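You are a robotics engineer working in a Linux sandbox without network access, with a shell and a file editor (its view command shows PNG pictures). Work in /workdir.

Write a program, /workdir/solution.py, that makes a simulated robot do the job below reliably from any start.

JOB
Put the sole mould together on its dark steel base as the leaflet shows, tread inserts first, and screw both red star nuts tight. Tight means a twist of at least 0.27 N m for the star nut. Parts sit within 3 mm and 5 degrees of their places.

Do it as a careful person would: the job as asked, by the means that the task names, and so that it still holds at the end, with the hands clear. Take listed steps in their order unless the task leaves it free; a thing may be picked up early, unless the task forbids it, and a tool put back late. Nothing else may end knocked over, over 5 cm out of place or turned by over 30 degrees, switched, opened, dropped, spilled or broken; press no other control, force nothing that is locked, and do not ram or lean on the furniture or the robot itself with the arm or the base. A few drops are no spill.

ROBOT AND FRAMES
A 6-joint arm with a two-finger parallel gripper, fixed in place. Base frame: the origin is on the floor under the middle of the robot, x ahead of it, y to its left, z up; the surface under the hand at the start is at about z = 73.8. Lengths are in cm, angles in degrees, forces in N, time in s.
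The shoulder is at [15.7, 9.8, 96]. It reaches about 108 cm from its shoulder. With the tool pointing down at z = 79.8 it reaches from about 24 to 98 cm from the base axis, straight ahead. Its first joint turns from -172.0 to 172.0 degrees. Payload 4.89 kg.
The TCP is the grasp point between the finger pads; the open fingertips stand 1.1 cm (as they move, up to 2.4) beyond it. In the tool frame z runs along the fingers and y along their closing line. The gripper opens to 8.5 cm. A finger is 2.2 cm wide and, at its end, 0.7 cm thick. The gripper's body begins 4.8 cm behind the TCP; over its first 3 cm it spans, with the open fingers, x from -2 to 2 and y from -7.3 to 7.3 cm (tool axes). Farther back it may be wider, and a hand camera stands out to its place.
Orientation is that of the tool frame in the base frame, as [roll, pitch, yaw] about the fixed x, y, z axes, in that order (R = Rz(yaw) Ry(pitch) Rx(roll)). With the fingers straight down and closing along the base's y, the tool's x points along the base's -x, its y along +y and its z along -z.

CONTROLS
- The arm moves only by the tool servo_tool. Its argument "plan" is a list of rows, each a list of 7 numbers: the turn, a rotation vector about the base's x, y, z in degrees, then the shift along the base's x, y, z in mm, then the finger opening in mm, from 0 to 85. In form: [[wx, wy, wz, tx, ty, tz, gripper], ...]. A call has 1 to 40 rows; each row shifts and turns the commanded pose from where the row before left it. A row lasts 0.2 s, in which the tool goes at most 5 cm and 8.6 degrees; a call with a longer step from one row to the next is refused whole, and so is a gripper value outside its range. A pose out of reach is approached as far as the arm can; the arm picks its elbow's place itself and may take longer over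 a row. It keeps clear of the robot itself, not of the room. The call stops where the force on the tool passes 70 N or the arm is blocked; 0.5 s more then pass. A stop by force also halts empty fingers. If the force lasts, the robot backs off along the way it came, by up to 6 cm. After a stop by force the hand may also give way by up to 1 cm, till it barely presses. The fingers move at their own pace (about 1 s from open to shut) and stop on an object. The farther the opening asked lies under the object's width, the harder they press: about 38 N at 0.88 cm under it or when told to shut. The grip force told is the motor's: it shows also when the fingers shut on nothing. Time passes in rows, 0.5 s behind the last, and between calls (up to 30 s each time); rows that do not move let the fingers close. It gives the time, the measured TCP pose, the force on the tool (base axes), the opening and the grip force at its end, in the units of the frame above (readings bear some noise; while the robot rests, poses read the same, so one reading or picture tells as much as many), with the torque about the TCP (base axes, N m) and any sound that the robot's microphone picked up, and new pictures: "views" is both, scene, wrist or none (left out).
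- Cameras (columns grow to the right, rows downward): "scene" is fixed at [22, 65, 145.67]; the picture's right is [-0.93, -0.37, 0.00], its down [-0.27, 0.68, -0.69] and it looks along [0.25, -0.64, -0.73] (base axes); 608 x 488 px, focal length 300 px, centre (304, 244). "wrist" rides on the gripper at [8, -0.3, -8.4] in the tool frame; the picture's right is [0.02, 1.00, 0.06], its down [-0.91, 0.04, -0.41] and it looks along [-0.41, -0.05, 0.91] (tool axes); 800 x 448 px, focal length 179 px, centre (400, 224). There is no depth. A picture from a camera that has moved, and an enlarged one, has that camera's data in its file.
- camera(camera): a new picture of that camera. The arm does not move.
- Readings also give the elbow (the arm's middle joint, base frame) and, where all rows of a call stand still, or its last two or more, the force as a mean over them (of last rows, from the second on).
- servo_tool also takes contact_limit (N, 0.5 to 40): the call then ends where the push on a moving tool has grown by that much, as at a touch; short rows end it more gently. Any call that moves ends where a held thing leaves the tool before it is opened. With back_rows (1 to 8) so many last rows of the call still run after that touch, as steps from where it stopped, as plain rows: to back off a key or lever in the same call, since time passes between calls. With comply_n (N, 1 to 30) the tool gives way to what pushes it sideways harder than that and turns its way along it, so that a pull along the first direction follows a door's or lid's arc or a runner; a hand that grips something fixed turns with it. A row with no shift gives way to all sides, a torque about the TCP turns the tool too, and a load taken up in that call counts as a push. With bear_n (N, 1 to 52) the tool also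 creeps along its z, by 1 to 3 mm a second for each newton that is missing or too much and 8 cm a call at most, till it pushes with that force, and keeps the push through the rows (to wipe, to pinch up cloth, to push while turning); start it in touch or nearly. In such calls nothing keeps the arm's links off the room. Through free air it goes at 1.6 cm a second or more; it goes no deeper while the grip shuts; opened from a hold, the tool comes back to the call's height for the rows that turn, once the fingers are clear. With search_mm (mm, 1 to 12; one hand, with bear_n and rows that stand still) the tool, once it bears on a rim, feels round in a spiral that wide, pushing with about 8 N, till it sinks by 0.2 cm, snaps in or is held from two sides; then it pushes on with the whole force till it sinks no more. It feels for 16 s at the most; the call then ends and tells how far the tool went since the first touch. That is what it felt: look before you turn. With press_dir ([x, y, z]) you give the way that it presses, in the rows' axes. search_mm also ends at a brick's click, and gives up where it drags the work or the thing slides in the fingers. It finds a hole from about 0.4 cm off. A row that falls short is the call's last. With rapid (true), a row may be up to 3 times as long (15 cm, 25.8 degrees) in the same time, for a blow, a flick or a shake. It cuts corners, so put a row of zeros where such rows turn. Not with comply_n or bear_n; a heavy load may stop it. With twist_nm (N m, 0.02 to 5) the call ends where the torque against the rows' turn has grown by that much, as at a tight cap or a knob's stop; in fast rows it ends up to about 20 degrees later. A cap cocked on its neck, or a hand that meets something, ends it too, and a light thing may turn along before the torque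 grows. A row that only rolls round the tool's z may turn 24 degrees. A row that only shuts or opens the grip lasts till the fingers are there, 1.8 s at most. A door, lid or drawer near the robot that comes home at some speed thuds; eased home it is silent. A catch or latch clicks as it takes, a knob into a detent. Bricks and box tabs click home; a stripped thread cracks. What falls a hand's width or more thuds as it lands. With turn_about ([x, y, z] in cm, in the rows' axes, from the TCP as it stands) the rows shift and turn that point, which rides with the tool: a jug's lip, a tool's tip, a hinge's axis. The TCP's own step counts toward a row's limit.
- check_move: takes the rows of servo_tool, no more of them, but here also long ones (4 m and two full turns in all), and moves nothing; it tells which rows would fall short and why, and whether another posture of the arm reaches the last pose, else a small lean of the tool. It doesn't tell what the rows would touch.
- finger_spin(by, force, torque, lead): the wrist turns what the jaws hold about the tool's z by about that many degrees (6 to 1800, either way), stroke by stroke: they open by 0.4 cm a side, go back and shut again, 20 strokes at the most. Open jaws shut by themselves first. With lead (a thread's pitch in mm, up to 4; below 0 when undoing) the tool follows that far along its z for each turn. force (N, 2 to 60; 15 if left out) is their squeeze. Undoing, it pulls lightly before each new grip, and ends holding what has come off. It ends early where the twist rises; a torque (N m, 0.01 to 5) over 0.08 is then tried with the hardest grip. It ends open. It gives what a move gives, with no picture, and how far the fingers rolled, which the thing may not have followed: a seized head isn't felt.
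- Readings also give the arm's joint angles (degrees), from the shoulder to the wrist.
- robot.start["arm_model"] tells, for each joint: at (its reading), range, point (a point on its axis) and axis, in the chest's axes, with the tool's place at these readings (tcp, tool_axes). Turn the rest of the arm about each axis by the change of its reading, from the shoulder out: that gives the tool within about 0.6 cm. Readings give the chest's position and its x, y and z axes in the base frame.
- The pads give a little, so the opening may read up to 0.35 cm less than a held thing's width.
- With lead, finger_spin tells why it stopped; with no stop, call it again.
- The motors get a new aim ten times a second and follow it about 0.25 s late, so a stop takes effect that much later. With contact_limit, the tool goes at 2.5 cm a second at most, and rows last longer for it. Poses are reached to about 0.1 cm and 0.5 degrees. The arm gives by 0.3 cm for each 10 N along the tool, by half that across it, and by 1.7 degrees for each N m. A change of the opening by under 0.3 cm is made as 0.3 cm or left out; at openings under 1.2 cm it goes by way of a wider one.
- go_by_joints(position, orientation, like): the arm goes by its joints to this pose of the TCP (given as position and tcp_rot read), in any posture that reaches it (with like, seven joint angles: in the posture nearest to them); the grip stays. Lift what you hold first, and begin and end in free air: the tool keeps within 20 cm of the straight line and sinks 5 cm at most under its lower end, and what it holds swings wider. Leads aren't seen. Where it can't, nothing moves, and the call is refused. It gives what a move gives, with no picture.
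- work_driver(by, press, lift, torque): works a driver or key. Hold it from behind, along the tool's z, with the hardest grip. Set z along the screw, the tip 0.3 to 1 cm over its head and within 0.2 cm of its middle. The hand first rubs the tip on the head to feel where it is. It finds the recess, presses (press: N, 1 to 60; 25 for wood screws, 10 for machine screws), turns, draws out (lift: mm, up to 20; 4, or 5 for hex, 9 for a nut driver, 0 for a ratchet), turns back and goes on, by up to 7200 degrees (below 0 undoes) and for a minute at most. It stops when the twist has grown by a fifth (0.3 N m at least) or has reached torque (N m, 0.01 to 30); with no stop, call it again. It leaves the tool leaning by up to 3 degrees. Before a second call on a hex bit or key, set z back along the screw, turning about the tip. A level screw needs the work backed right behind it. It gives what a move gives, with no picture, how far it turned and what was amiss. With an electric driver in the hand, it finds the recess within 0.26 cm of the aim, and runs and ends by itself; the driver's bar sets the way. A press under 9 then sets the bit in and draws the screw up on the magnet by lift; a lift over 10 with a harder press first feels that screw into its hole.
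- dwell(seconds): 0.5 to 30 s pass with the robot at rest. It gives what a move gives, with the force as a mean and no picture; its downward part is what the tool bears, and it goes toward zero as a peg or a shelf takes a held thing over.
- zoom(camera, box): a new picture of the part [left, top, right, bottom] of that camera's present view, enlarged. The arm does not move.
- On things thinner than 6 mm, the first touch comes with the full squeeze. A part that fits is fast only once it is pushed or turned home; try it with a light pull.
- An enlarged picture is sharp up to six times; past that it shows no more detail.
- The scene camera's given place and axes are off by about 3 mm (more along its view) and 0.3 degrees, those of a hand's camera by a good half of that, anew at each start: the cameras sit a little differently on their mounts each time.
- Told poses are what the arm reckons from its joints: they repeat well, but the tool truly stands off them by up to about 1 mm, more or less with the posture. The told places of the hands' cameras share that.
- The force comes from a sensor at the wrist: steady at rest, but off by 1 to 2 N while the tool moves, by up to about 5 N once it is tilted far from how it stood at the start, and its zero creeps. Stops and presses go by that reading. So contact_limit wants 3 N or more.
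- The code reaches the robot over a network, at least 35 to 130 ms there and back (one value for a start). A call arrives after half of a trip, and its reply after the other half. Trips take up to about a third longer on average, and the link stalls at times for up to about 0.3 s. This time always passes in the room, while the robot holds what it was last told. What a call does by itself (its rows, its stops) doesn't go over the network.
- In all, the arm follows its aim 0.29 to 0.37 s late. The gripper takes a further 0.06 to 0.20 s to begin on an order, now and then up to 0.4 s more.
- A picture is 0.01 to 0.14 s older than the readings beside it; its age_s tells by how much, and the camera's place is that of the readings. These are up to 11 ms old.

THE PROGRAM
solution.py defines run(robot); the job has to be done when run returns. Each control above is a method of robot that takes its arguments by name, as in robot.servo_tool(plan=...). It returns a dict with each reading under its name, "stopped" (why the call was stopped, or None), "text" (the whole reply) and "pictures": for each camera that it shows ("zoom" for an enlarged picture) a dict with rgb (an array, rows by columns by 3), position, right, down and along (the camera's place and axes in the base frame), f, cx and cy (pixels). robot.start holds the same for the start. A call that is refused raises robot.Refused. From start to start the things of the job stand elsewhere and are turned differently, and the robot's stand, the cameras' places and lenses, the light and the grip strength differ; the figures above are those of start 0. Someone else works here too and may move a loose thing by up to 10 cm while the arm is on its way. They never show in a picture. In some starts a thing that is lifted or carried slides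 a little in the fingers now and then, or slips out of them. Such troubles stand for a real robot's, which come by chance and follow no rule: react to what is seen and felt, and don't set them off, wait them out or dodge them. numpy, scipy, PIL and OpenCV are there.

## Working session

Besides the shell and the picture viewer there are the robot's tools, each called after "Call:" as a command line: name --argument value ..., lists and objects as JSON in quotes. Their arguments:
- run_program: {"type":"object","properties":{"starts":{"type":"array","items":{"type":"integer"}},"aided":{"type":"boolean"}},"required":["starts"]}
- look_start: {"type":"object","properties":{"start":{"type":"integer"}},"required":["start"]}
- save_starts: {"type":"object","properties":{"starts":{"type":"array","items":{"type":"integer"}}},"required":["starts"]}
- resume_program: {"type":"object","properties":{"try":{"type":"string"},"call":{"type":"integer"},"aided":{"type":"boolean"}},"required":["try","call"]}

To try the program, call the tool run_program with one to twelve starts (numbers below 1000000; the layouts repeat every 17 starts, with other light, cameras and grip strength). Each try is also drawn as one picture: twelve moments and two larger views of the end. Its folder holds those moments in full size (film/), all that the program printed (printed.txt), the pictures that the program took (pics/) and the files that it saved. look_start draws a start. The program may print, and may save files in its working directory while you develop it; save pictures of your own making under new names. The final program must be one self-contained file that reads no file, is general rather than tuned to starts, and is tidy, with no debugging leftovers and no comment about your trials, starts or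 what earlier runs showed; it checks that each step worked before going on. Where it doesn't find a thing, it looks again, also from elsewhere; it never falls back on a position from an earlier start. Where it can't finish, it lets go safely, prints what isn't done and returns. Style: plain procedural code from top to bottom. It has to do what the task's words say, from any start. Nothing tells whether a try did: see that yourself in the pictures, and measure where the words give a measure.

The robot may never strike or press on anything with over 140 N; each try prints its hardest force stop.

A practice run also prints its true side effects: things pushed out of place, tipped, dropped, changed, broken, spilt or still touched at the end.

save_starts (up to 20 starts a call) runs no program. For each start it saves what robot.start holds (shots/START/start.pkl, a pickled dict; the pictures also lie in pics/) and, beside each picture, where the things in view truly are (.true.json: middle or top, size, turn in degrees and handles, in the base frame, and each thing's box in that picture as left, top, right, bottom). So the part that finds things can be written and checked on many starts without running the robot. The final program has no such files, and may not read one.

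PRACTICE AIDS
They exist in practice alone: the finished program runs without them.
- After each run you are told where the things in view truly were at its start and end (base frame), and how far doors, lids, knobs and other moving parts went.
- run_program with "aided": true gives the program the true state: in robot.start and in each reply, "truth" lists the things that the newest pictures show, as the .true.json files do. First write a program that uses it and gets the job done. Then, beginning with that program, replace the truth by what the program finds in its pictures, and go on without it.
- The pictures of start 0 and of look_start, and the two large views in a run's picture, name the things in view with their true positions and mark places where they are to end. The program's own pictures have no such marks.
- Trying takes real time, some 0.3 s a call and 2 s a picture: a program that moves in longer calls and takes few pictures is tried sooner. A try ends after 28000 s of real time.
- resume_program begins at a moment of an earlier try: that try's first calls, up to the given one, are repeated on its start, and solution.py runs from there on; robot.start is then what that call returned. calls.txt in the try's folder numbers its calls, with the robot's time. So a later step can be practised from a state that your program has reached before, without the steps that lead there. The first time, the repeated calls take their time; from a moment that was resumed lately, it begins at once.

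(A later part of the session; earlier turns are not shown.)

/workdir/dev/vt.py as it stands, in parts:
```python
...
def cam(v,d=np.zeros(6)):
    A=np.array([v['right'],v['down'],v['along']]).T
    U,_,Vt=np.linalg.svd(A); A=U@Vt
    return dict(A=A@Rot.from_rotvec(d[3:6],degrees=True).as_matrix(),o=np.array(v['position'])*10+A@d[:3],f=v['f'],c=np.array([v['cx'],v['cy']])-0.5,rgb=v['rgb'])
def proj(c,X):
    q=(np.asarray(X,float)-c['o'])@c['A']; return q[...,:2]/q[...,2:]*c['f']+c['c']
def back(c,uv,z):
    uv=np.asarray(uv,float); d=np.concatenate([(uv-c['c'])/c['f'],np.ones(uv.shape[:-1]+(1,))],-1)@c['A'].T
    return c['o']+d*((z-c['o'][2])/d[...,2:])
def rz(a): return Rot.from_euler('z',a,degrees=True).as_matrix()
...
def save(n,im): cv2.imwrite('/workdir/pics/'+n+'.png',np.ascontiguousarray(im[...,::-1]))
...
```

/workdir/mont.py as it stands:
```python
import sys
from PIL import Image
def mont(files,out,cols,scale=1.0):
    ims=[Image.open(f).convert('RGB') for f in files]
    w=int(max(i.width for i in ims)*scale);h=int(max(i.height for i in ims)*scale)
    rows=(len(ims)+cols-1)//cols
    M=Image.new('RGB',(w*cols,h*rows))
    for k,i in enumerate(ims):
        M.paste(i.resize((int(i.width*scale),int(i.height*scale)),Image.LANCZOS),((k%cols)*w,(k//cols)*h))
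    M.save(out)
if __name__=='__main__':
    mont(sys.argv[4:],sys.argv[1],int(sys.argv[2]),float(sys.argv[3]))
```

```bash
cd /workdir; head -45 runs/007_start0/printed.txt;  python3 mont.py pics/m3.png 3 0.8 $(ls runs/007_start0/pics/*zoom.png | sed -n '1p;5p;7,10p')
```

```text
go [500 150 800] -> [-0.1  1.   0.4] [-0.1  0.1  0. ] None [-0.4, -0.2, 0.6] [2.2, 17.1, 0.0, 128.6, 145.5, 90.1, 2.2] 3.0
[0 0 0 0 0 0] 1 85 {} -> [500.2 150.6 800.5] [180.0, -0.1, -180.0] [-0.2, -0.1, 0.6] 8.53 0.1 None 0.8
[0 0 0 0 0 0] 3 85 {} -> [500.2 150.6 800.5] [180.0, -0.1, -180.0] [-0.4, -0.2, 0.5] 8.53 0.0 None 1.2
[0.  0.  0.  0.2 0.2 0. ] 1 85 {} -> [500.2 150.6 800.5] [180.0, -0.1, -180.0] [-0.4, -0.1, 0.5] 8.53 0.1 None 0.8
[0.  0.  0.  0.2 0.2 0. ] 1 85 {} -> [500.2 150.6 800.5] [180.0, -0.1, -180.0] [-0.3, -0.1, 0.5] 8.53 0.1 None 0.9
[ 0.   0.   0.  -0.2 -0.2  0. ] 1 85 {} -> [500.2 150.6 800.5] [180.0, -0.1, -180.0] [-0.5, -0.1, 0.6] 8.53 0.1 None 0.8
[0.  0.  0.  0.5 0.5 0. ] 1 85 {} -> [501.3 150.9 800.3] [180.0, -0.1, -180.0] [-0.3, -0.1, 0.3] 8.53 0.0 None 0.8
[ 0.   0.   0.  -0.5 -0.5  0. ] 1 85 {} -> [499.8 150.5 800.4] [180.0, -0.1, -180.0] [-0.6, -0.1, 0.7] 8.53 0.0 None 0.9
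[0 0 0 1 1 0] 1 85 {} -> [500.8 152.  800.3] [180.0, -0.1, -180.0] [-0.8, -0.6, 1.2] 8.53 0.0 None 0.8
[ 0  0  0 -1 -1  0] 1 85 {} -> [500.1 150.8 800.4] [180.0, -0.1, -180.0] [-0.6, -0.7, 1.1] 8.53 0.1 None 0.8
[0.2 0.  0.2 0.  0.  0. ] 1 85 {} -> [500.2 150.8 800.4] [180.0, -0.1, -180.0] [-0.5, -0.5, 0.9] 8.53 0.0 None 0.8
[-0.2  0.  -0.2  0.   0.   0. ] 1 85 {} -> [500.2 150.8 800.4] [180.0, -0.1, -180.0] [-0.4, -0.5, 1.0] 8.53 0.0 None 0.9
[0.5 0.  0.5 0.  0.  0. ] 1 85 {} -> [500.3 150.7 800.4] [179.5, -0.3, -179.4] [-0.3, -0.5, 0.6] 8.53 0.2 None 0.8
[ 0  0  0 60  0  0] 3 85 {} -> [560.5 150.6 800.2] [179.4, 0.0, -179.5] [-0.8, 0.1, 0.1] 8.53 0.1 None 1.2
[  0   0   0 -60   0   0] 3 85 {} -> [500.2 150.6 800.5] [179.4, 0.2, -179.5] [0.5, -0.6, 0.1] 8.53 0.2 None 1.2
[ 0  0  0  0  0 40] 2 85 {} -> [500.4 150.6 840.5] [179.4, 0.1, -179.5] [0.2, -0.5, -0.2] 8.53 0.1 None 1.1
[  0   0   0   0   0 -40] 2 85 {} -> [499.3 151.2 800.5] [179.4, 0.0, -179.5] [-0.5, -0.7, 0.4] 8.53 0.0 None 1.0
[ 0  0  0  0  0 40] 2 85 {} -> [500.2 150.7 840.3] [179.4, 0.1, -179.5] [0.0, -0.4, -0.4] 8.53 0.1 None 1.0
[  0   0   0   0   0 -40] 10 85 {} -> [500.1 150.9 800.3] [179.4, 0.0, -179.5] [-0.5, -0.5, 0.6] 8.53 0.1 None 2.6
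[  0.   0.   0.   0.   0. -12.] 24 85 {'contact_limit': 5} -> [499.8 149.4 748.3] [-180.0, -0.2, -180.0] [-0.2, -0.3, 1.6] 8.53 0.0 stopped in row 17: the force on the tool changed by as much as was asked; the commanded pose now lies on the row's line, as far along as the tool got 3.9
time: 27.8
position: [49.98, 14.94, 74.83]
tcp_rot: [-180.0, -0.2, -180.0]
contact_force: [-0.2, -0.3, 1.6]
ft_torque: [0.03, -0.02, 0.03]
gripper_width: 8.53
grip_force: 0.0
joint angles: [2.0, 24.9, 0.0, 129.9, 154.6, 90.0, 2.0]
elbow: [23.9, 1.31, 134.5]
joints allow a turn about the tool's z of: [170.0, -170.0]
chest position: [0.01, 0.0, 95.98]
chest axes: [[1.0, 0.0, 0.0], [0.0, 1.0, 0.0], [0.0, 0.0, 1.0]]
stopped in row 17: the force on the tool changed by as much as was asked; the commanded pose now lies on the row's line, as far along as the tool got
[0 0 0 0 0 0] 3 85 {} -> [499.8 149.5 748.4] [-180.0, -0.2, -180.0] [-0.1, -0.3, 1.5] 8.53 0.6 None 1.3
[ 0  0  0  0  0 -2] 2 85 {} -> [499.9 149.5 748.2] [-180.0, -0.1, -179.9] [-1.2, -0.5, 6.3] 8.53 0.3 None 1.0
[ 0  0  0  0  0 -2] 2 85 {} -> [499.9 149.5 748.2] [-180.0, -0.1, -179.9] [-2.5, -0.4, 11.9] 8.55 0.9 None 1.0
[0 0 0 0 0 0] 3 85 {} -> [499.9 149.5 748.2] [-180.0, -0.1, -179.9] [-2.6, -0.4, 11.9] 8.55 0.9 None 1.2
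[ 0  0  0  0  0 10] 2 85 {} -> [499.9 149.8 754. ] [-180.0, -0.2, -180.0] [-0.3, -0.4, 0.0] 8.53 0.0 None 1.1
[  0.   0.   0.   0.   0. -12.] 24 70 {'contact_limit': 5} -> [499.9 150.  753.6] [-179.9, -0.2, 180.0] [-0.3, -1.0, 1.8] 7.05 0.0 stopped in row 14: the force on the tool changed by as much as was asked; the commanded pose now lies on the row's line, as far along as the tool got 3.3
[  0.   0.   0.   0.   0. -12.] 24 55 {'contact_limit': 5} -> [500.9 150.6 757.5] [-180.0, -0.1, -180.0] [-0.3, -1.0, 1.2] 5.53 0.0 stopped in row 15: the force on the tool changed by as much as was asked; the commanded pose now lies on the row's line, as far along as the tool got 3.5
[  0.   0.   0.   0.   0. -12.] 24 40 {'contact_limit': 5} -> [499.7 149.7 760. ] [-180.0, -0.1, -180.0] [-0.1, -0.6, 1.2] 4.05 0.1 stopped in row 10: the force on the tool changed by as much as was asked; the commanded pose now lies on the row's line, as far along as the tool got 2.5
[  0.   0.   0.   0.   0. -12.] 24 20 {'contact_limit': 5} -> [499.2 149.9 761.8] [-179.8, 0.4, 180.0] [-0.1, -0.5, 1.0] 2.05 0.1 stopped in row 13: the force on the tool changed by as much as was asked; the commanded pose now lies on the row's line, as far along as the tool got 3.2
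time: 57.0
position: [49.92, 14.99, 76.18]
tcp_rot: [-179.8, 0.4, 180.0]
```

View /workdir/pics/m3.png

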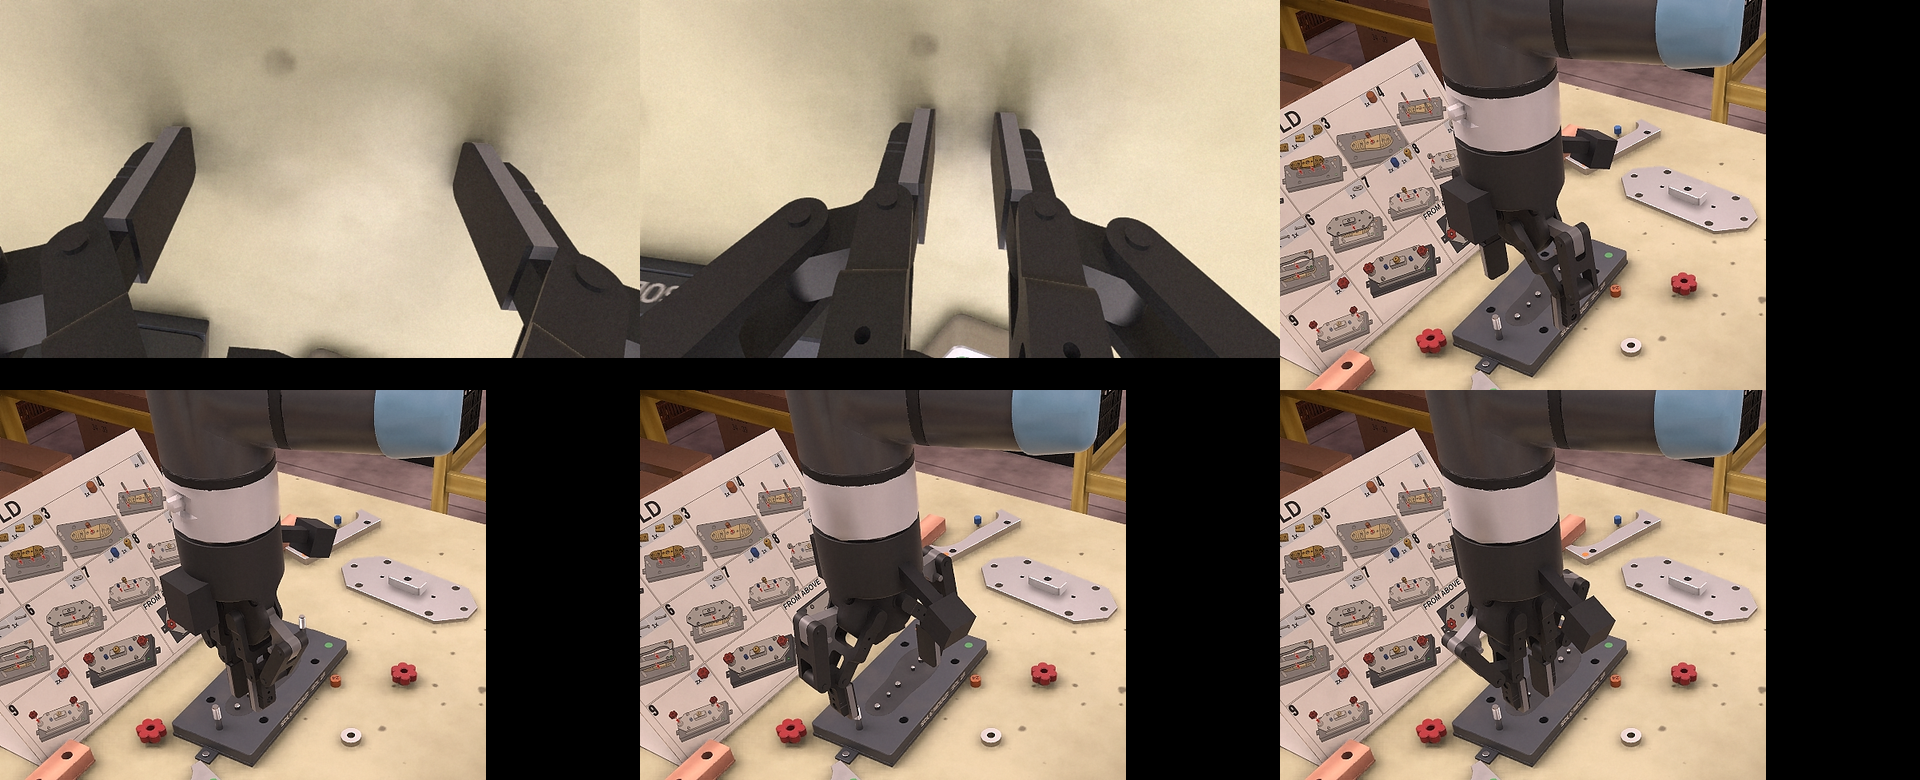

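```bash
cd /workdir/dev; cat > cal6.py <<'EOF'
from vt import *
import json
np.set_printoptions(suppress=True,precision=1,linewidth=150)
L=pickle.load(open('/workdir/runs/006_start0/log.pkl','rb'))
for v in L:
    if v['name'] in('heel','bush','vent'): print(v['name'],v['p'],np.hypot(v['p'][0]-60,v['p'][1]).round(),v['joints'])
for s in (0,5,9,15): 
    m=pickle.load(open(f'/workdir/shots/{s}/start.pkl','rb'))['arm_model']; print(m['point'][0],m['range'])
def ld(p):
    v=json.load(open(p+'.json')); v['rgb']=cv2.imread(p+'.png')[...,::-1].copy(); return v
x=np.load('x0.npy')
s=cam(ld('/workdir/runs/002_start0/pics/001_zoom')); s3=cam(ld('/workdir/runs/002_start0/pics/003_zoom')); w=cam(ld('/workdir/runs/004_start0/pics/003_wrist'),x[:6])
def mod(y):
    cx,cy,yw,W,H,lean,z0=y; u=np.array([0,np.sin(np.radians(lean)),np.cos(np.radians(lean))])*H
    return np.array([[-W,0,0],[W,0,0],u+[W,0,0],u-[W,0,0]])@rz(yw).T+[cx,cy,738+z0]
def res(y):
    P=mod(y)
    return np.r_[(proj(s,P[1:])-[(566,290),(413,27),(31,231)]).ravel(),proj(s3,P[0])-(303,121),(proj(w,P[:2])-[(527,177),(332,170)]).ravel()*3]
r=least_squares(res,[880,-30,-96,200,300,20,3]); print(r.x,r.fun); print(mod(r.x)); print('in base',(mod(r.x)-x[6:9])@rz(x[9]))
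print('foot',(back(s3,[(165,55),(213,19),(298,121)],740)-x[6:9])@rz(x[9]))
import glob
ims=[]
for k,b in ((1,(80,150,220,300)),(8,(400,115,575,285)),(10,(350,120,490,265)),(16,(300,130,440,265))):
    im=cv2.imread(f'/workdir/shots/{k}/pics/000_scene.png')[b[1]:b[3],b[0]:b[2],::-1]; ims.append(cv2.resize(im,(400,400),interpolation=cv2.INTER_CUBIC))
save('a',np.hstack(ims))
EOF
python3 cal6.py
```

```text
heel [960.2 244.3 842.8] 933.0 [7.1, 80.5, 0.0, 2.5, 86.6, 90.6, -1.1]
bush [955.7 333.4 842.4] 956.0 [12.5, 80.3, 0.0, 4.7, 94.2, 90.7, 8.0]
vent [878.3 386.3 844.4] 905.0 [16.8, 71.7, 0.0, 19.4, 90.9, 90.1, -73.1]
[6.0, 0.0, 0.0] [[-170.0, 170.0], [-95.0, 112.0], [0.0, 0.0], [2.0, 164.0], [-66.0, 273.0], [-170.0, 170.0], [-175.0, 175.0]]
[6.0, 0.0, 0.0] [[-170.0, 170.0], [-95.0, 112.0], [0.0, 0.0], [2.0, 164.0], [-66.0, 273.0], [-170.0, 170.0], [-175.0, 175.0]]
[6.0, 0.0, 0.0] [[-170.0, 170.0], [-95.0, 112.0], [0.0, 0.0], [2.0, 164.0], [-66.0, 273.0], [-170.0, 170.0], [-175.0, 175.0]]
[6.0, 0.0, 0.0] [[-170.0, 170.0], [-95.0, 112.0], [0.0, 0.0], [2.0, 164.0], [-66.0, 273.0], [-170.0, 170.0], [-175.0, 175.0]]
[840.1 -17.2 -95.3 218.3 322.8  25.5 -35.1] [-4.8  5.5 -5.2 -6.8  4.3  4.6 16.8 21.6 -3.5 28.7 -3.5 -6.1]
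[[ 860.1  200.2  702.9]
 [ 820.1 -234.5  702.9]
 [ 958.3 -247.3  994.4]
 [ 998.3  187.5  994.4]]
in base [[-256.7  192.7  -58. ]
 [ 179.8  196.9  -58. ]
 [ 178.5  335.7  233.5]
 [-258.   331.5  233.5]]
foot [[-260.4  370.1  -20.9]
 [-202.8  369.2  -20.9]
 [-265.2  195.1  -20.9]]
```

View /workdir/pics/a.png

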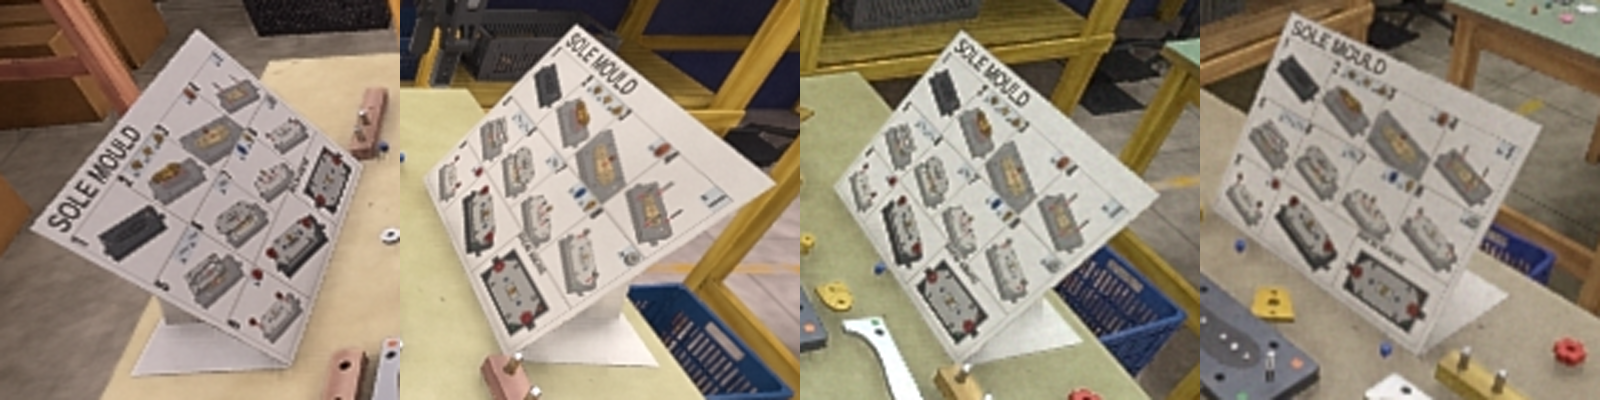

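```bash
mkdir -p /workdir/src; cd /workdir/src; cat > 00_head.py <<'EOF'
"""Assemble the sole mould on its base and tighten both star nuts.

Lengths are in mm, angles in degrees and forces in N. A pose is a 4 x 4 matrix in
the robot's base frame. Parts are found by matching their edges in pictures of the
wrist camera, which is first calibrated on the mould's base.
"""
from itertools import product
from types import SimpleNamespace as Record

import cv2
import numpy as np
from scipy import ndimage
from scipy.spatial.transform import Rotation


class Trouble(Exception):
    """A step did not work out."""


# ---------------------------------------------------------------- geometry

UP = np.array([0.0, 0.0, 1.0])


def pose(x=0.0, y=0.0, z=0.0, yaw=0.0, pitch=0.0, roll=0.0):
    T = np.eye(4)
    T[:3, :3] = Rotation.from_euler("ZYX", [yaw, pitch, roll], degrees=True).as_matrix()
    T[:3, 3] = x, y, z
    return T


def nudge(step):
    """The pose made of a shift and a rotation vector."""
    T = pose(*step[:3])
    T[:3, :3] = Rotation.from_rotvec(step[3:], degrees=True).as_matrix()
    return T


def inverse(T):
    return np.linalg.inv(T)


def apply(T, points):
    return np.asarray(points, float) @ T[:3, :3].T + T[:3, 3]


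def raised(T, height):
    T = T.copy()
    T[2, 3] += height
    return T


def turn_between(A, B):
    return Rotation.from_matrix(B[:3, :3] @ A[:3, :3].T).as_rotvec(degrees=True)


def length(v):
    return np.linalg.norm(v, axis=-1)


def unit(v):
    return v / (length(v)[..., None] + 1e-12)


def wrap(angle, period=360):
    return (angle + period / 2) % period - period / 2


def heading(v):
    return np.degrees(np.arctan2(v[1], v[0]))


def tilt_of(T):
    return np.degrees(np.arccos(np.clip(T[2, 2], -1, 1)))


def at_height(points, z):
    return np.c_[points, np.full(len(points), float(z))]


def circle(radius, x=0.0, y=0.0, n=36):
    a = np.arange(n) * 2 * np.pi / n
    return np.c_[x + radius * np.cos(a), y + radius * np.sin(a)]


def oblong(x, y, cut=0.5):
    """A rectangle with these half sizes and with its corners cut off."""
    half = np.array([(x, cut - y), (x, y - cut), (x - cut, y), (cut - x, y)], float)
    return np.vstack([half, -half])


EOF
cat > 20_arm.py <<'EOF'
# ---------------------------------------------------------------- the arm

AXIS = np.array([60.0, 0.0])    # where the first joint stands
DOWN = pose(pitch=180)          # fingers straight down, camera on the robot's side

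arm = Record(robot=None, reply=None, at=None, aim=None, grip=85.0)


def note(reply):
    arm.reply = reply
    arm.at = pose(*np.multiply(reply["position"], 10), *reply["tcp_rot"][::-1])
    return reply


def tool(x, y, z, yaw=0.0, lean=0.0, roll=0.0):
    """A tool pose; lean turns it about the fingers' closing line."""
    return pose(x, y, z, yaw, lean, roll) @ DOWN


def first_joint(T):
    wrist = apply(T, [0, 0, -242])[:2] - AXIS
    return heading(wrist) - np.degrees(np.arcsin(min(1, 134 / length(wrist))))


def coordinates(T):
    """The arguments of tool() for a pose, with the yaw in the wrist's range."""
    yaw, lean, roll = Rotation.from_matrix((T @ DOWN)[:3, :3]).as_euler("ZYX", degrees=True)
    middle = first_joint(T)
    return np.r_[T[:3, 3], middle + wrap(yaw - middle), lean, roll]


def rows_to(goal, step):
    """The servo rows from the present aim to a pose, and the aim after each."""
    a, b = coordinates(arm.aim), coordinates(goal)
    n = int(max(length((b - a)[:3]) / step, length((b - a)[3:]) / 7.5)) + 1
    aims = [tool(*c) for c in np.linspace(a, b, n + 1)]
    rows = [np.r_[turn_between(A, B), B[:3, 3] - A[:3, 3], arm.grip].tolist()
            for A, B in zip(aims, aims[1:])]
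    return rows, aims[1:]


def move(goal, step=30.0, **options):
    """Go straight to a pose, step mm a row. False if something stopped the tool."""
    rows, aims = rows_to(goal, step)
    for i in range(0, len(rows), 40):
        if note(arm.robot.servo_tool(plan=rows[i:i + 40], **options))["stopped"]:
            arm.aim = arm.at.copy()
            return False
    arm.aim = aims[-1]
    return True


EOF
cd ..; cat src/00_head.py src/20_arm.py > solution.py; cat >> solution.py <<'EOF'
import pickle
LOG=[]
eye=Record()
def look(points,name):
    q=apply(inverse(arm.at@eye.mount),points); uv=q[:,:2]/np.maximum(q[:,2:],1)*eye.f+[400,224]
    lo,hi=np.clip(uv.min(0),0,[800,448]),np.clip(uv.max(0),0,[800,448]); size=np.array([800,448])
    half=size/2*np.clip(((hi-lo)/size).max(),1/6,1); mid=np.clip((lo+hi)/2,half,size-half)
    r=arm.robot.zoom(camera='wrist',box=np.r_[mid-half,mid+half].round().astype(int).tolist())
    v=dict(r['pictures']['zoom'],name=name,at=arm.at,joints=arm.reply['joint angles'],width=arm.reply['gripper_width']*10,truth=r.get('truth'))
    LOG.append(v)
def run(robot):
    arm.robot=robot; note(robot.start); arm.aim=arm.at.copy()
    w=robot.start['pictures']['wrist']; C=np.eye(4); C[:3]=np.array([w['right'],w['down'],w['along'],np.array(w['position'])*10]).T
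    eye.mount=inverse(arm.at)@C; eye.f=w['f']
    for b,r,lean in [(50,460,0),(48,770,-8),(16,770,-8),(-16,770,-8),(-48,770,-8),(-50,460,0),(0,460,0)]:
        F=pose(*AXIS,738,b)
        move(F@tool(r,0,330,0,lean),45)
        for r0,r1 in ([(220,460),(420,660)] if r<500 else [(600,850),(810,1060)]):
            look(apply(F,[(r0,0,0),(r1,0,0),((r0+r1)/2,290,0),((r0+r1)/2,-290,0)]),'survey')
    B=np.array([620,0,762])
    move(tool(620,0,1050)); look(at_height(oblong(130,260),0)+B,'first')
    for yaw,lean,z in [(120,0,150),(40,0,150),(-10,-25,130),(-10,20,150),(-60,0,150),(-150,0,150)]:
        move(tool(*(B+[0,0,z]),yaw,lean)); look(at_height(oblong(90,170),0)+B,'cal')
    LOG.append(dict(name='start',truth=robot.start.get('truth')))
    pickle.dump(LOG,open('log.pkl','wb'))
EOF
```

```text
(no output)
```

Call:
run_program --starts '[0,1,2,3,4,5,6,7,8]' --aided true

```text
start 0: the program ran to its end; ended at 39 s after 35 calls; force stops 0; side effects: none; picture: runs/008_start0/film.png
truly, at the start (base frame, cm): toe tread insert middle [72.8, 40.5, 74.2], turned -149.0 degrees; waist tread insert middle [55.5, 34.2, 74.2], turned -34.0 degrees; heel tread insert middle [93.9, 25.7, 74.2], turned 10.0 degrees; copper size slug middle [55.4, -8.9, 74.4], turned 26.0 degrees; green dotted mould wall middle [67.2, 22.8, 74.5], turned -115.0 degrees; orange dotted mould wall middle [71.4, -46.2, 74.5], turned 67.0 degrees; mould top plate middle [53.5, -35.8, 75.0], turned 167.0 degrees; guide pin middle [82.7, 34.2, 76.7], turned 174.0 degrees; guide pin middle [82.2, 29.2, 76.7], turned 174.0 degrees; sprue bush middle [92.6, 39.8, 75.4], turned -55.0 degrees; clamp collar middle [49.0, 0.8, 74.2], turned 75.0 degrees; guide pin middle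 [81.2, -30.0, 76.7], turned 174.0 degrees; guide pin middle [80.7, -34.9, 76.7], turned 174.0 degrees; vent pin middle [72.8, -50.8, 74.8], turned 131.0 degrees; clamp collar middle [90.0, 35.9, 74.2], turned -80.0 degrees; star nut middle [74.4, 10.5, 74.8], turned 82.0 degrees
truly, at the end (base frame, cm): toe tread insert middle [72.8, 40.5, 74.2], turned -149.0 degrees; waist tread insert middle [55.5, 34.2, 74.2], turned -34.0 degrees; heel tread insert middle [93.9, 25.7, 74.2], turned 10.0 degrees; copper size slug middle [55.4, -8.9, 74.4], turned 26.0 degrees; green dotted mould wall middle [67.2, 22.8, 74.5], turned -115.0 degrees; orange dotted mould wall middle [71.4, -46.2, 74.5], turned 67.0 degrees; mould top plate middle [53.5, -35.8, 75.0], turned 167.0 degrees; guide pin middle [82.7, 34.2, 76.7], turned 174.0 degrees; guide pin middle [82.2, 29.2, 76.7], turned 174.0 degrees; sprue bush middle [92.6, 39.8, 75.4], turned -55.0 degrees; clamp collar middle [49.0, 0.8, 74.2], turned 75.0 degrees; guide pin middle [81.2, -30.0, 76.7], turned 174.0 degrees; guide pin middle [80.7, -34.9, 76.7], turned 174.0 degrees; vent pin middle [72.8, -50.8, 74.8], turned 131.0 degrees; clamp collar middle [90.0, 35.9, 74.2], turned -80.0 degrees; star nut middle [74.4, 10.5, 74.8], turned 82.0 degrees

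start 1: the program ran to its end; ended at 40 s after 35 calls; force stops 0; side effects: none; picture: runs/008_start1/film.png
truly, at the start (base frame, cm): toe tread insert middle [63.2, 42.6, 74.3], turned -3.0 degrees; waist tread insert middle [34.8, 1.1, 74.3], turned -81.0 degrees; heel tread insert middle [34.9, -6.0, 74.3], turned -172.0 degrees; copper size slug middle [41.7, 34.7, 74.5], turned -145.0 degrees; green dotted mould wall middle [62.6, -40.3, 74.5], turned -97.0 degrees; orange dotted mould wall middle [64.6, 19.7, 74.5], turned -89.0 degrees; mould top plate middle [39.5, -32.0, 75.0], turned -4.0 degrees; guide pin middle [70.4, 29.8, 76.7], turned -177.0 degrees; guide pin middle [70.6, 24.8, 76.7], turned -177.0 degrees; vent pin middle [58.2, 22.7, 74.8], turned 54.0 degrees; sprue bush middle [55.4, 17.7, 75.4], turned 127.0 degrees; clamp collar middle [70.2, -10.8, 74.3], turned 156.0 degrees; guide pin middle [78.1, -33.9, 76.7], turned -177.0 degrees; guide pin middle [78.4, -38.9, 76.7], turned -177.0 degrees; vent pin middle [74.7, -33.2, 74.8], turned 119.0 degrees; clamp collar middle [79.1, 31.9, 74.3], turned -63.0 degrees
truly, at the end (base frame, cm): toe tread insert middle [63.2, 42.6, 74.3], turned -3.0 degrees; waist tread insert middle [34.8, 1.1, 74.3], turned -81.0 degrees; heel tread insert middle [34.9, -6.0, 74.3], turned -172.0 degrees; copper size slug middle [41.7, 34.7, 74.5], turned -145.0 degrees; green dotted mould wall middle [62.6, -40.3, 74.5], turned -97.0 degrees; orange dotted mould wall middle [64.6, 19.7, 74.5], turned -89.0 degrees; mould top plate middle [39.5, -32.0, 75.0], turned -4.0 degrees; guide pin middle [70.4, 29.8, 76.7], turned -177.0 degrees; guide pin middle [70.6, 24.8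, 76.7], turned -177.0 degrees; vent pin middle [58.2, 22.7, 74.8], turned 54.0 degrees; sprue bush middle [55.4, 17.7, 75.4], turned 127.0 degrees; clamp collar middle [70.2, -10.8, 74.3], turned 156.0 degrees; guide pin middle [78.1, -33.9, 76.7], turned -177.0 degrees; guide pin middle [78.4, -38.9, 76.7], turned -177.0 degrees; vent pin middle [74.7, -33.2, 74.8], turned 119.0 degrees; clamp collar middle [79.1, 31.9, 74.3], turned -63.0 degrees

start 2: the program ran to its end; ended at 42 s after 35 calls; force stops 0; side effects: none; picture: runs/008_start2/film.png
truly, at the start (base frame, cm): toe tread insert middle [35.7, 2.2, 74.9], turned 77.0 degrees; waist tread insert middle [34.9, -12.6, 74.9], turned 132.0 degrees; heel tread insert middle [77.2, 27.9, 74.9], turned 148.0 degrees; green dotted mould wall middle [72.9, -62.2, 75.1], turned 166.0 degrees; orange dotted mould wall middle [68.7, -12.9, 75.1], turned -98.0 degrees; mould top plate middle [42.2, -50.4, 75.6], turned 180.0 degrees; guide pin middle [69.6, 23.4, 77.3], turned 179.0 degrees; guide pin middle [69.5, 18.4, 77.3], turned 179.0 degrees; sprue bush middle [58.0, 31.2, 76.0], turned 26.0 degrees; clamp collar middle [59.1, -31.9, 74.9], turned -82.0 degrees; guide pin middle [73.5, -40.7, 77.3], turned 179.0 degrees; guide pin middle [73.4, -45.7, 77.3], turned 179.0 degrees; clamp collar middle [63.6, 27.8, 74.9], turned 24.0 degrees; star nut middle [48.8, 11.9, 75.5], turned 1.0 degrees; star nut middle [45.8, -34.6, 75.5], turned -129.0 degrees
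truly, at the end (base frame, cm): toe tread insert middle [35.7, 2.2, 74.9], turned 77.0 degrees; waist tread insert middle [34.9, -12.6, 74.9], turned 132.0 degrees; heel tread insert middle [77.2, 27.9, 74.9], turned 148.0 degrees; copper size slug middle [69.4, -34.8, 75.1], turned 62.0 degrees; green dotted mould wall middle [72.9, -62.2, 75.1], turned 166.0 degrees; orange dotted mould wall middle [68.7, -12.9, 75.1], turned -98.0 degrees; mould top plate middle [42.2, -50.4, 75.6], turned 180.0 degrees; guide pin middle [69.6, 23.4, 77.3], turned 179.0 degrees; guide pin middle [69.5, 18.4, 77.3], turned 179.0 degrees; vent pin middle [77.5, 8.3, 75.4], turned 110.0 degrees; sprue bush middle [58.0, 31.2, 76.0], turned 26.0 degrees; clamp collar middle [59.1, -31.9, 74.9], turned -82.0 degrees; guide pin middle [73.5, -40.7, 77.3], turned 179.0 degrees; guide pin middle [73.4, -45.7, 77.3], turned 179.0 degrees; vent pin middle [66.6, -32.1, 75.4], turned 23.0 degrees; clamp collar middle [63.6, 27.8, 74.9], turned 24.0 degrees

start 3: the program ran to its end; ended at 43 s after 35 calls; force stops 0; side effects: none; picture: runs/008_start3/film.png
truly, at the start (base frame, cm): toe tread insert middle [72.4, 42.3, 75.3], turned -23.0 degrees; waist tread insert middle [88.9, 28.6, 75.3], turned 77.0 degrees; heel tread insert middle [46.1, 38.9, 75.3], turned 36.0 degrees; copper size slug middle [68.6, -15.6, 75.5], turned -53.0 degrees; green dotted mould wall middle [61.7, -35.1, 75.5], turned 111.0 degrees; orange dotted mould wall middle [57.7, 24.0, 75.5], turned -76.0 degrees; mould top plate middle [38.1, -34.7, 76.0], turned -114.0 degrees; guide pin middle [71.6, 32.5, 77.7], turned 179.0 degrees; guide pin middle [71.5, 27.5, 77.7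], turned 179.0 degrees; vent pin middle [66.7, 35.4, 75.8], turned -73.0 degrees; sprue bush middle [66.5, -3.6, 76.4], turned 55.0 degrees; clamp collar middle [49.7, 29.7, 75.3], turned 109.0 degrees; guide pin middle [75.6, -31.5, 77.7], turned 179.0 degrees; guide pin middle [75.5, -36.5, 77.7], turned 179.0 degrees; vent pin middle [66.3, -47.7, 75.5], turned -159.0 degrees; clamp collar middle [47.2, 4.2, 75.3], turned -15.0 degrees
truly, at the end (base frame, cm): toe tread insert middle [72.4, 42.3, 75.3], turned -23.0 degrees; waist tread insert middle [88.9, 28.6, 75.3], turned 77.0 degrees; heel tread insert middle [46.1, 38.9, 75.3], turned 36.0 degrees; copper size slug middle [68.6, -15.6, 75.5], turned -53.0 degrees; green dotted mould wall middle [61.7, -35.1, 75.5], turned 111.0 degrees; orange dotted mould wall middle [57.7, 24.0, 75.5], turned -76.0 degrees; mould top plate middle [38.1, -34.7, 76.0], turned -114.0 degrees; guide pin middle [71.6, 32.5, 77.7], turned 179.0 degrees; guide pin middle [71.5, 27.5, 77.7], turned 179.0 degrees; sprue bush middle [66.5, -3.6, 76.4], turned 55.0 degrees; clamp collar middle [49.7, 29.7, 75.3], turned 109.0 degrees; guide pin middle [75.6, -31.5, 77.7], turned 179.0 degrees; guide pin middle [75.5, -36.5, 77.7], turned 179.0 degrees; vent pin middle [66.3, -47.7, 75.5], turned -159.0 degrees; clamp collar middle [47.2, 4.2, 75.3], turned -15.0 degrees; star nut middle [42.5, 0.0, 75.9], turned 33.0 degrees

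start 4: the program ran to its end; ended at 42 s after 35 calls; force stops 0; side effects: none; picture: runs/008_start4/film.png
truly, at the start (base frame, cm): toe tread insert middle [48.3, 1.2, 74.5], turned 52.0 degrees; waist tread insert middle [79.0, 39.2, 74.5], turned -7.0 degrees; heel tread insert middle [71.0, 35.1, 74.5], turned -5.0 degrees; copper size slug middle [58.1, -33.0, 74.7], turned 99.0 degrees; green dotted mould wall middle [72.1, -19.8, 74.8], turned -88.0 degrees; orange dotted mould wall middle [43.9, 9.9, 74.8], turned -5.0 degrees; mould top plate middle [38.2, -46.0, 75.3], turned -61.0 degrees; guide pin middle [78.6, 25.5, 77.0], turned 173.0 degrees; guide pin middle [78.0, 20.5, 77.0], turned 173.0 degrees; vent pin middle [73.3, 21.9, 75.1], turned -1.0 degrees; sprue bush middle [56.8, 29.5, 75.7], turned -158.0 degrees; clamp collar middle [67.8, 8.7, 74.5], turned -88.0 degrees; guide pin middle [76.1, -38.7, 77.0], turned 173.0 degrees; guide pin middle [75.6, -43.6, 77.0], turned 173.0 degrees; clamp collar middle [67.0, 15.1, 74.5], turned 134.0 degrees; star nut middle [52.4, 16.9, 75.1], turned -103.0 degrees
truly, at the end (base frame, cm): toe tread insert middle [48.3, 1.2, 74.5], turned 52.0 degrees; waist tread insert middle [79.0, 39.2, 74.5], turned -7.0 degrees; heel tread insert middle [71.0, 35.1, 74.5], turned -5.0 degrees; copper size slug middle [58.1, -33.0, 74.7], turned 99.0 degrees; green dotted mould wall middle [72.1, -19.8, 74.8], turned -88.0 degrees; orange dotted mould wall middle [43.9, 9.9, 74.8], turned -5.0 degrees; mould top plate middle [38.2, -46.0, 75.3], turned -61.0 degrees; guide pin middle [78.6, 25.5, 77.0], turned 173.0 degrees; guide pin middle [78.0, 20.5, 77.0], turned 173.0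 degrees; sprue bush middle [56.8, 29.5, 75.7], turned -158.0 degrees; clamp collar middle [67.8, 8.7, 74.5], turned -88.0 degrees; guide pin middle [76.1, -38.7, 77.0], turned 173.0 degrees; guide pin middle [75.6, -43.6, 77.0], turned 173.0 degrees; vent pin middle [70.2, -21.4, 76.5], turned 76.0 degrees; clamp collar middle [67.0, 15.1, 74.5], turned 134.0 degrees; star nut middle [52.4, 16.9, 75.1], turned -103.0 degrees

start 5: the program ran to its end; ended at 42 s after 35 calls; force stops 0; side effects: none; picture: runs/008_start5/film.png
truly, at the start (base frame, cm): toe tread insert middle [69.5, 10.5, 73.5], turned -149.0 degrees; waist tread insert middle [45.3, 10.6, 73.5], turned 42.0 degrees; heel tread insert middle [49.3, 44.1, 73.5], turned -136.0 degrees; green dotted mould wall middle [71.9, -41.3, 73.8], turned 60.0 degrees; orange dotted mould wall middle [51.8, 22.0, 73.8], turned 5.0 degrees; mould top plate middle [52.0, -48.8, 74.3], turned 87.0 degrees; guide pin middle [81.5, 33.6, 76.0], turned 178.0 degrees; guide pin middle [81.3, 28.6, 76.0], turned 178.0 degrees; sprue bush middle [80.1, -6.9, 74.7], turned -107.0 degrees; clamp collar middle [87.7, 22.2, 73.5], turned -173.0 degrees; guide pin middle [83.9, -30.6, 76.0], turned 178.0 degrees; guide pin middle [83.7, -35.6, 76.0], turned 178.0 degrees; vent pin middle [54.3, -28.3, 74.1], turned 150.0 degrees; clamp collar middle [44.9, -9.0, 73.5], turned -77.0 degrees; star nut middle [64.5, 38.1, 74.1], turned 6.0 degrees; star nut middle [56.0, -9.4, 74.1], turned 22.0 degrees
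truly, at the end (base frame, cm): toe tread insert middle [69.5, 10.5, 73.5], turned -149.0 degrees; waist tread insert middle [45.3, 10.6, 73.5], turned 42.0 degrees; heel tread insert middle [49.3, 44.1, 73.5], turned -136.0 degrees; green dotted mould wall middle [71.9, -41.3, 73.8], turned 60.0 degrees; orange dotted mould wall middle [51.8, 22.0, 73.8], turned 5.0 degrees; mould top plate middle [52.0, -48.8, 74.3], turned 87.0 degrees; sprue bush middle [80.1, -6.9, 74.7], turned -107.0 degrees; guide pin middle [83.9, -30.6, 76.0], turned 178.0 degrees; guide pin middle [83.7, -35.6, 76.0], turned 178.0 degrees; clamp collar middle [44.9, -9.0, 73.5], turned -77.0 degrees; star nut middle [64.5, 38.1, 74.1], turned 6.0 degrees; star nut middle [56.0, -9.4, 74.1], turned 22.0 degrees; mould leaflet middle [95.4, -2.6, 86.4], turned -88.0 degrees

start 6: the program ran to its end; ended at 41 s after 35 calls; force stops 0; side effects: none; picture: runs/008_start6/film.png
truly, at the start (base frame, cm): toe tread insert middle [94.2, -20.9, 75.4], turned -119.0 degrees; waist tread insert middle [84.4, 40.2, 75.4], turned 163.0 degrees; heel tread insert middle [56.8, 39.6, 75.4], turned 174.0 degrees; copper size slug middle [75.1, 27.0, 75.6], turned -155.0 degrees; green dotted mould wall middle [76.5, -30.1, 75.7], turned 80.0 degrees; orange dotted mould wall middle [67.0, 44.3, 75.7], turned -61.0 degrees; mould top plate middle [44.9, -24.7, 76.2], turned 66.0 degrees; guide pin middle [75.7, 47.4, 77.9], turned -177.0 degrees; guide pin middle [76.0, 42.4, 77.9], turned -177.0 degrees; vent pin middle [56.5, 47.2, 76.0], turned 140.0 degrees; sprue bush middle [57.6, 25.5, 76.6], turned 168.0 degrees; clamp collar middle [78.3, 53.6, 75.4],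 turned 66.0 degrees; guide pin middle [83.8, -16.3, 77.9], turned -177.0 degrees; guide pin middle [84.1, -21.2, 77.9], turned -177.0 degrees; vent pin middle [70.0, -26.7, 76.0], turned -12.0 degrees; clamp collar middle [55.8, 60.4, 75.4], turned -166.0 degrees
truly, at the end (base frame, cm): toe tread insert middle [94.2, -20.9, 75.4], turned -119.0 degrees; waist tread insert middle [84.4, 40.2, 75.4], turned 163.0 degrees; heel tread insert middle [56.8, 39.6, 75.4], turned 174.0 degrees; green dotted mould wall middle [76.5, -30.1, 75.7], turned 80.0 degrees; orange dotted mould wall middle [67.0, 44.3, 75.7], turned -61.0 degrees; mould top plate middle [44.9, -24.7, 76.2], turned 66.0 degrees; guide pin middle [75.7, 47.4, 77.9], turned -177.0 degrees; guide pin middle [76.0, 42.4, 77.9], turned -177.0 degrees; vent pin middle [56.5, 47.2, 76.0], turned 140.0 degrees; sprue bush middle [57.6, 25.5, 76.6], turned 168.0 degrees; clamp collar middle [78.3, 53.6, 75.4], turned 66.0 degrees; guide pin middle [83.8, -16.3, 77.9], turned -177.0 degrees; guide pin middle [84.1, -21.2, 77.9], turned -177.0 degrees; vent pin middle [70.0, -26.7, 76.0], turned -12.0 degrees; clamp collar middle [55.8, 60.4, 75.4], turned -166.0 degrees; star nut middle [39.0, 17.9, 76.0], turned 58.0 degrees

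start 7: the program ran to its end; ended at 41 s after 35 calls; force stops 0; side effects: none; picture: runs/008_start7/film.png
truly, at the start (base frame, cm): toe tread insert middle [48.2, -9.9, 74.7], turned 172.0 degrees; waist tread insert middle [57.0, 14.5, 74.7], turned 94.0 degrees; heel tread insert middle [57.2, 22.5, 74.7], turned 109.0 degrees; copper size slug middle [76.4, -11.6, 74.9], turned 108.0 degrees; green dotted mould wall middle [70.2, -39.4, 75.0], turned -92.0 degrees; orange dotted mould wall middle [68.2, 17.1, 75.0], turned 99.0 degrees; mould top plate middle [51.6, -32.9, 75.5], turned -26.0 degrees; guide pin middle [75.1, 26.5, 77.2], turned -179.0 degrees; guide pin middle [75.2, 21.5, 77.2], turned -179.0 degrees; vent pin middle [65.8, 24.1, 75.9], turned 44.0 degrees; sprue bush middle [46.6, 25.4, 75.9], turned 23.0 degrees; clamp collar middle [71.2, 0.8, 74.7], turned -116.0 degrees; vent pin middle [68.0, -50.7, 75.3], turned 46.0 degrees; clamp collar middle [76.6, 34.0, 74.7], turned 64.0 degrees; star nut middle [49.2, 3.8, 75.3], turned -118.0 degrees; star nut middle [77.1, -4.1, 75.3], turned -171.0 degrees
truly, at the end (base frame, cm): toe tread insert middle [48.2, -9.9, 74.7], turned 172.0 degrees; waist tread insert middle [57.0, 14.5, 74.7], turned 94.0 degrees; heel tread insert middle [57.2, 22.5, 74.7], turned 109.0 degrees; copper size slug middle [76.4, -11.6, 74.9], turned 108.0 degrees; green dotted mould wall middle [70.2, -39.4, 75.0], turned -92.0 degrees; orange dotted mould wall middle [68.2, 17.1, 75.0], turned 99.0 degrees; mould top plate middle [51.6, -32.9, 75.5], turned -26.0 degrees; guide pin middle [75.1, 26.5, 77.2], turned -179.0 degrees; guide pin middle [75.2, 21.5, 77.2], turned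 -179.0 degrees; vent pin middle [65.8, 24.1, 75.9], turned 44.0 degrees; sprue bush middle [46.6, 25.4, 75.9], turned 23.0 degrees; clamp collar middle [71.2, 0.8, 74.7], turned -116.0 degrees; guide pin middle [80.9, -37.5, 77.2], turned -179.0 degrees; vent pin middle [68.0, -50.7, 75.3], turned 46.0 degrees; clamp collar middle [76.6, 34.0, 74.7], turned 64.0 degrees; star nut middle [49.2, 3.8, 75.3], turned -118.0 degrees

start 8: the program ran to its end; ended at 42 s after 35 calls; force stops 0; side effects: none; picture: runs/008_start8/film.png
truly, at the start (base frame, cm): toe tread insert middle [46.7, -4.9, 74.3], turned -5.0 degrees; waist tread insert middle [63.8, 55.0, 74.3], turned -9.0 degrees; heel tread insert middle [39.4, 22.6, 74.3], turned -9.0 degrees; copper size slug middle [86.4, -25.9, 74.5], turned 167.0 degrees; green dotted mould wall middle [55.0, -14.6, 74.5], turned 18.0 degrees; orange dotted mould wall middle [63.7, 38.4, 74.5], turned -84.0 degrees; mould top plate middle [50.2, -38.2, 75.0], turned -94.0 degrees; guide pin middle [68.5, 45.3, 76.7], turned -177.0 degrees; guide pin middle [68.7, 40.3, 76.7], turned -177.0 degrees; vent pin middle [74.2, 32.8, 74.8], turned 8.0 degrees; sprue bush middle [46.3, 49.4, 75.4], turned 2.0 degrees; clamp collar middle [46.6, 44.5, 74.3], turned 64.0 degrees; guide pin middle [76.4, -18.4, 76.7], turned -177.0 degrees; guide pin middle [76.7, -23.4, 76.7], turned -177.0 degrees; vent pin middle [80.2, -24.9, 74.8], turned -81.0 degrees; clamp collar middle [45.9, 8.7, 74.3], turned -22.0 degrees
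truly, at the end (base frame, cm): toe tread insert middle [46.7, -4.9, 74.3], turned -5.0 degrees; waist tread insert middle [63.8, 55.0, 74.3], turned -9.0 degrees; heel tread insert middle [39.4, 22.6, 74.3], turned -9.0 degrees; copper size slug middle [86.4, -25.9, 74.5], turned 167.0 degrees; green dotted mould wall middle [55.0, -14.6, 74.5], turned 18.0 degrees; orange dotted mould wall middle [63.7, 38.4, 74.5], turned -84.0 degrees; mould top plate middle [50.2, -38.2, 75.0], turned -94.0 degrees; guide pin middle [76.4, -18.4, 76.7], turned -177.0 degrees; guide pin middle [76.7, -23.4, 76.7], turned -177.0 degrees; vent pin middle [80.2, -24.9, 74.8], turned -81.0 degrees; clamp collar middle [45.9, 8.7, 74.3], turned -22.0 degrees; star nut middle [34.4, 9.3, 74.9], turned -14.0 degrees; star nut middle [67.0, 24.8, 74.9], turned -18.0 degrees; mould leaflet middle [87.3, 6.5, 87.1], turned -89.0 degrees
```

```bash
ls /workdir/runs; df -h /workdir
```

```text
002_start0
004_start0
005_start0
006_start0
007_start0
008_start0
008_start1
008_start2
008_start3
008_start4
008_start5
008_start6
008_start7
008_start8
Filesystem      Size  Used Avail Use% Mounted on
/dev/vda        252G  2.0G   80G   3% /
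```

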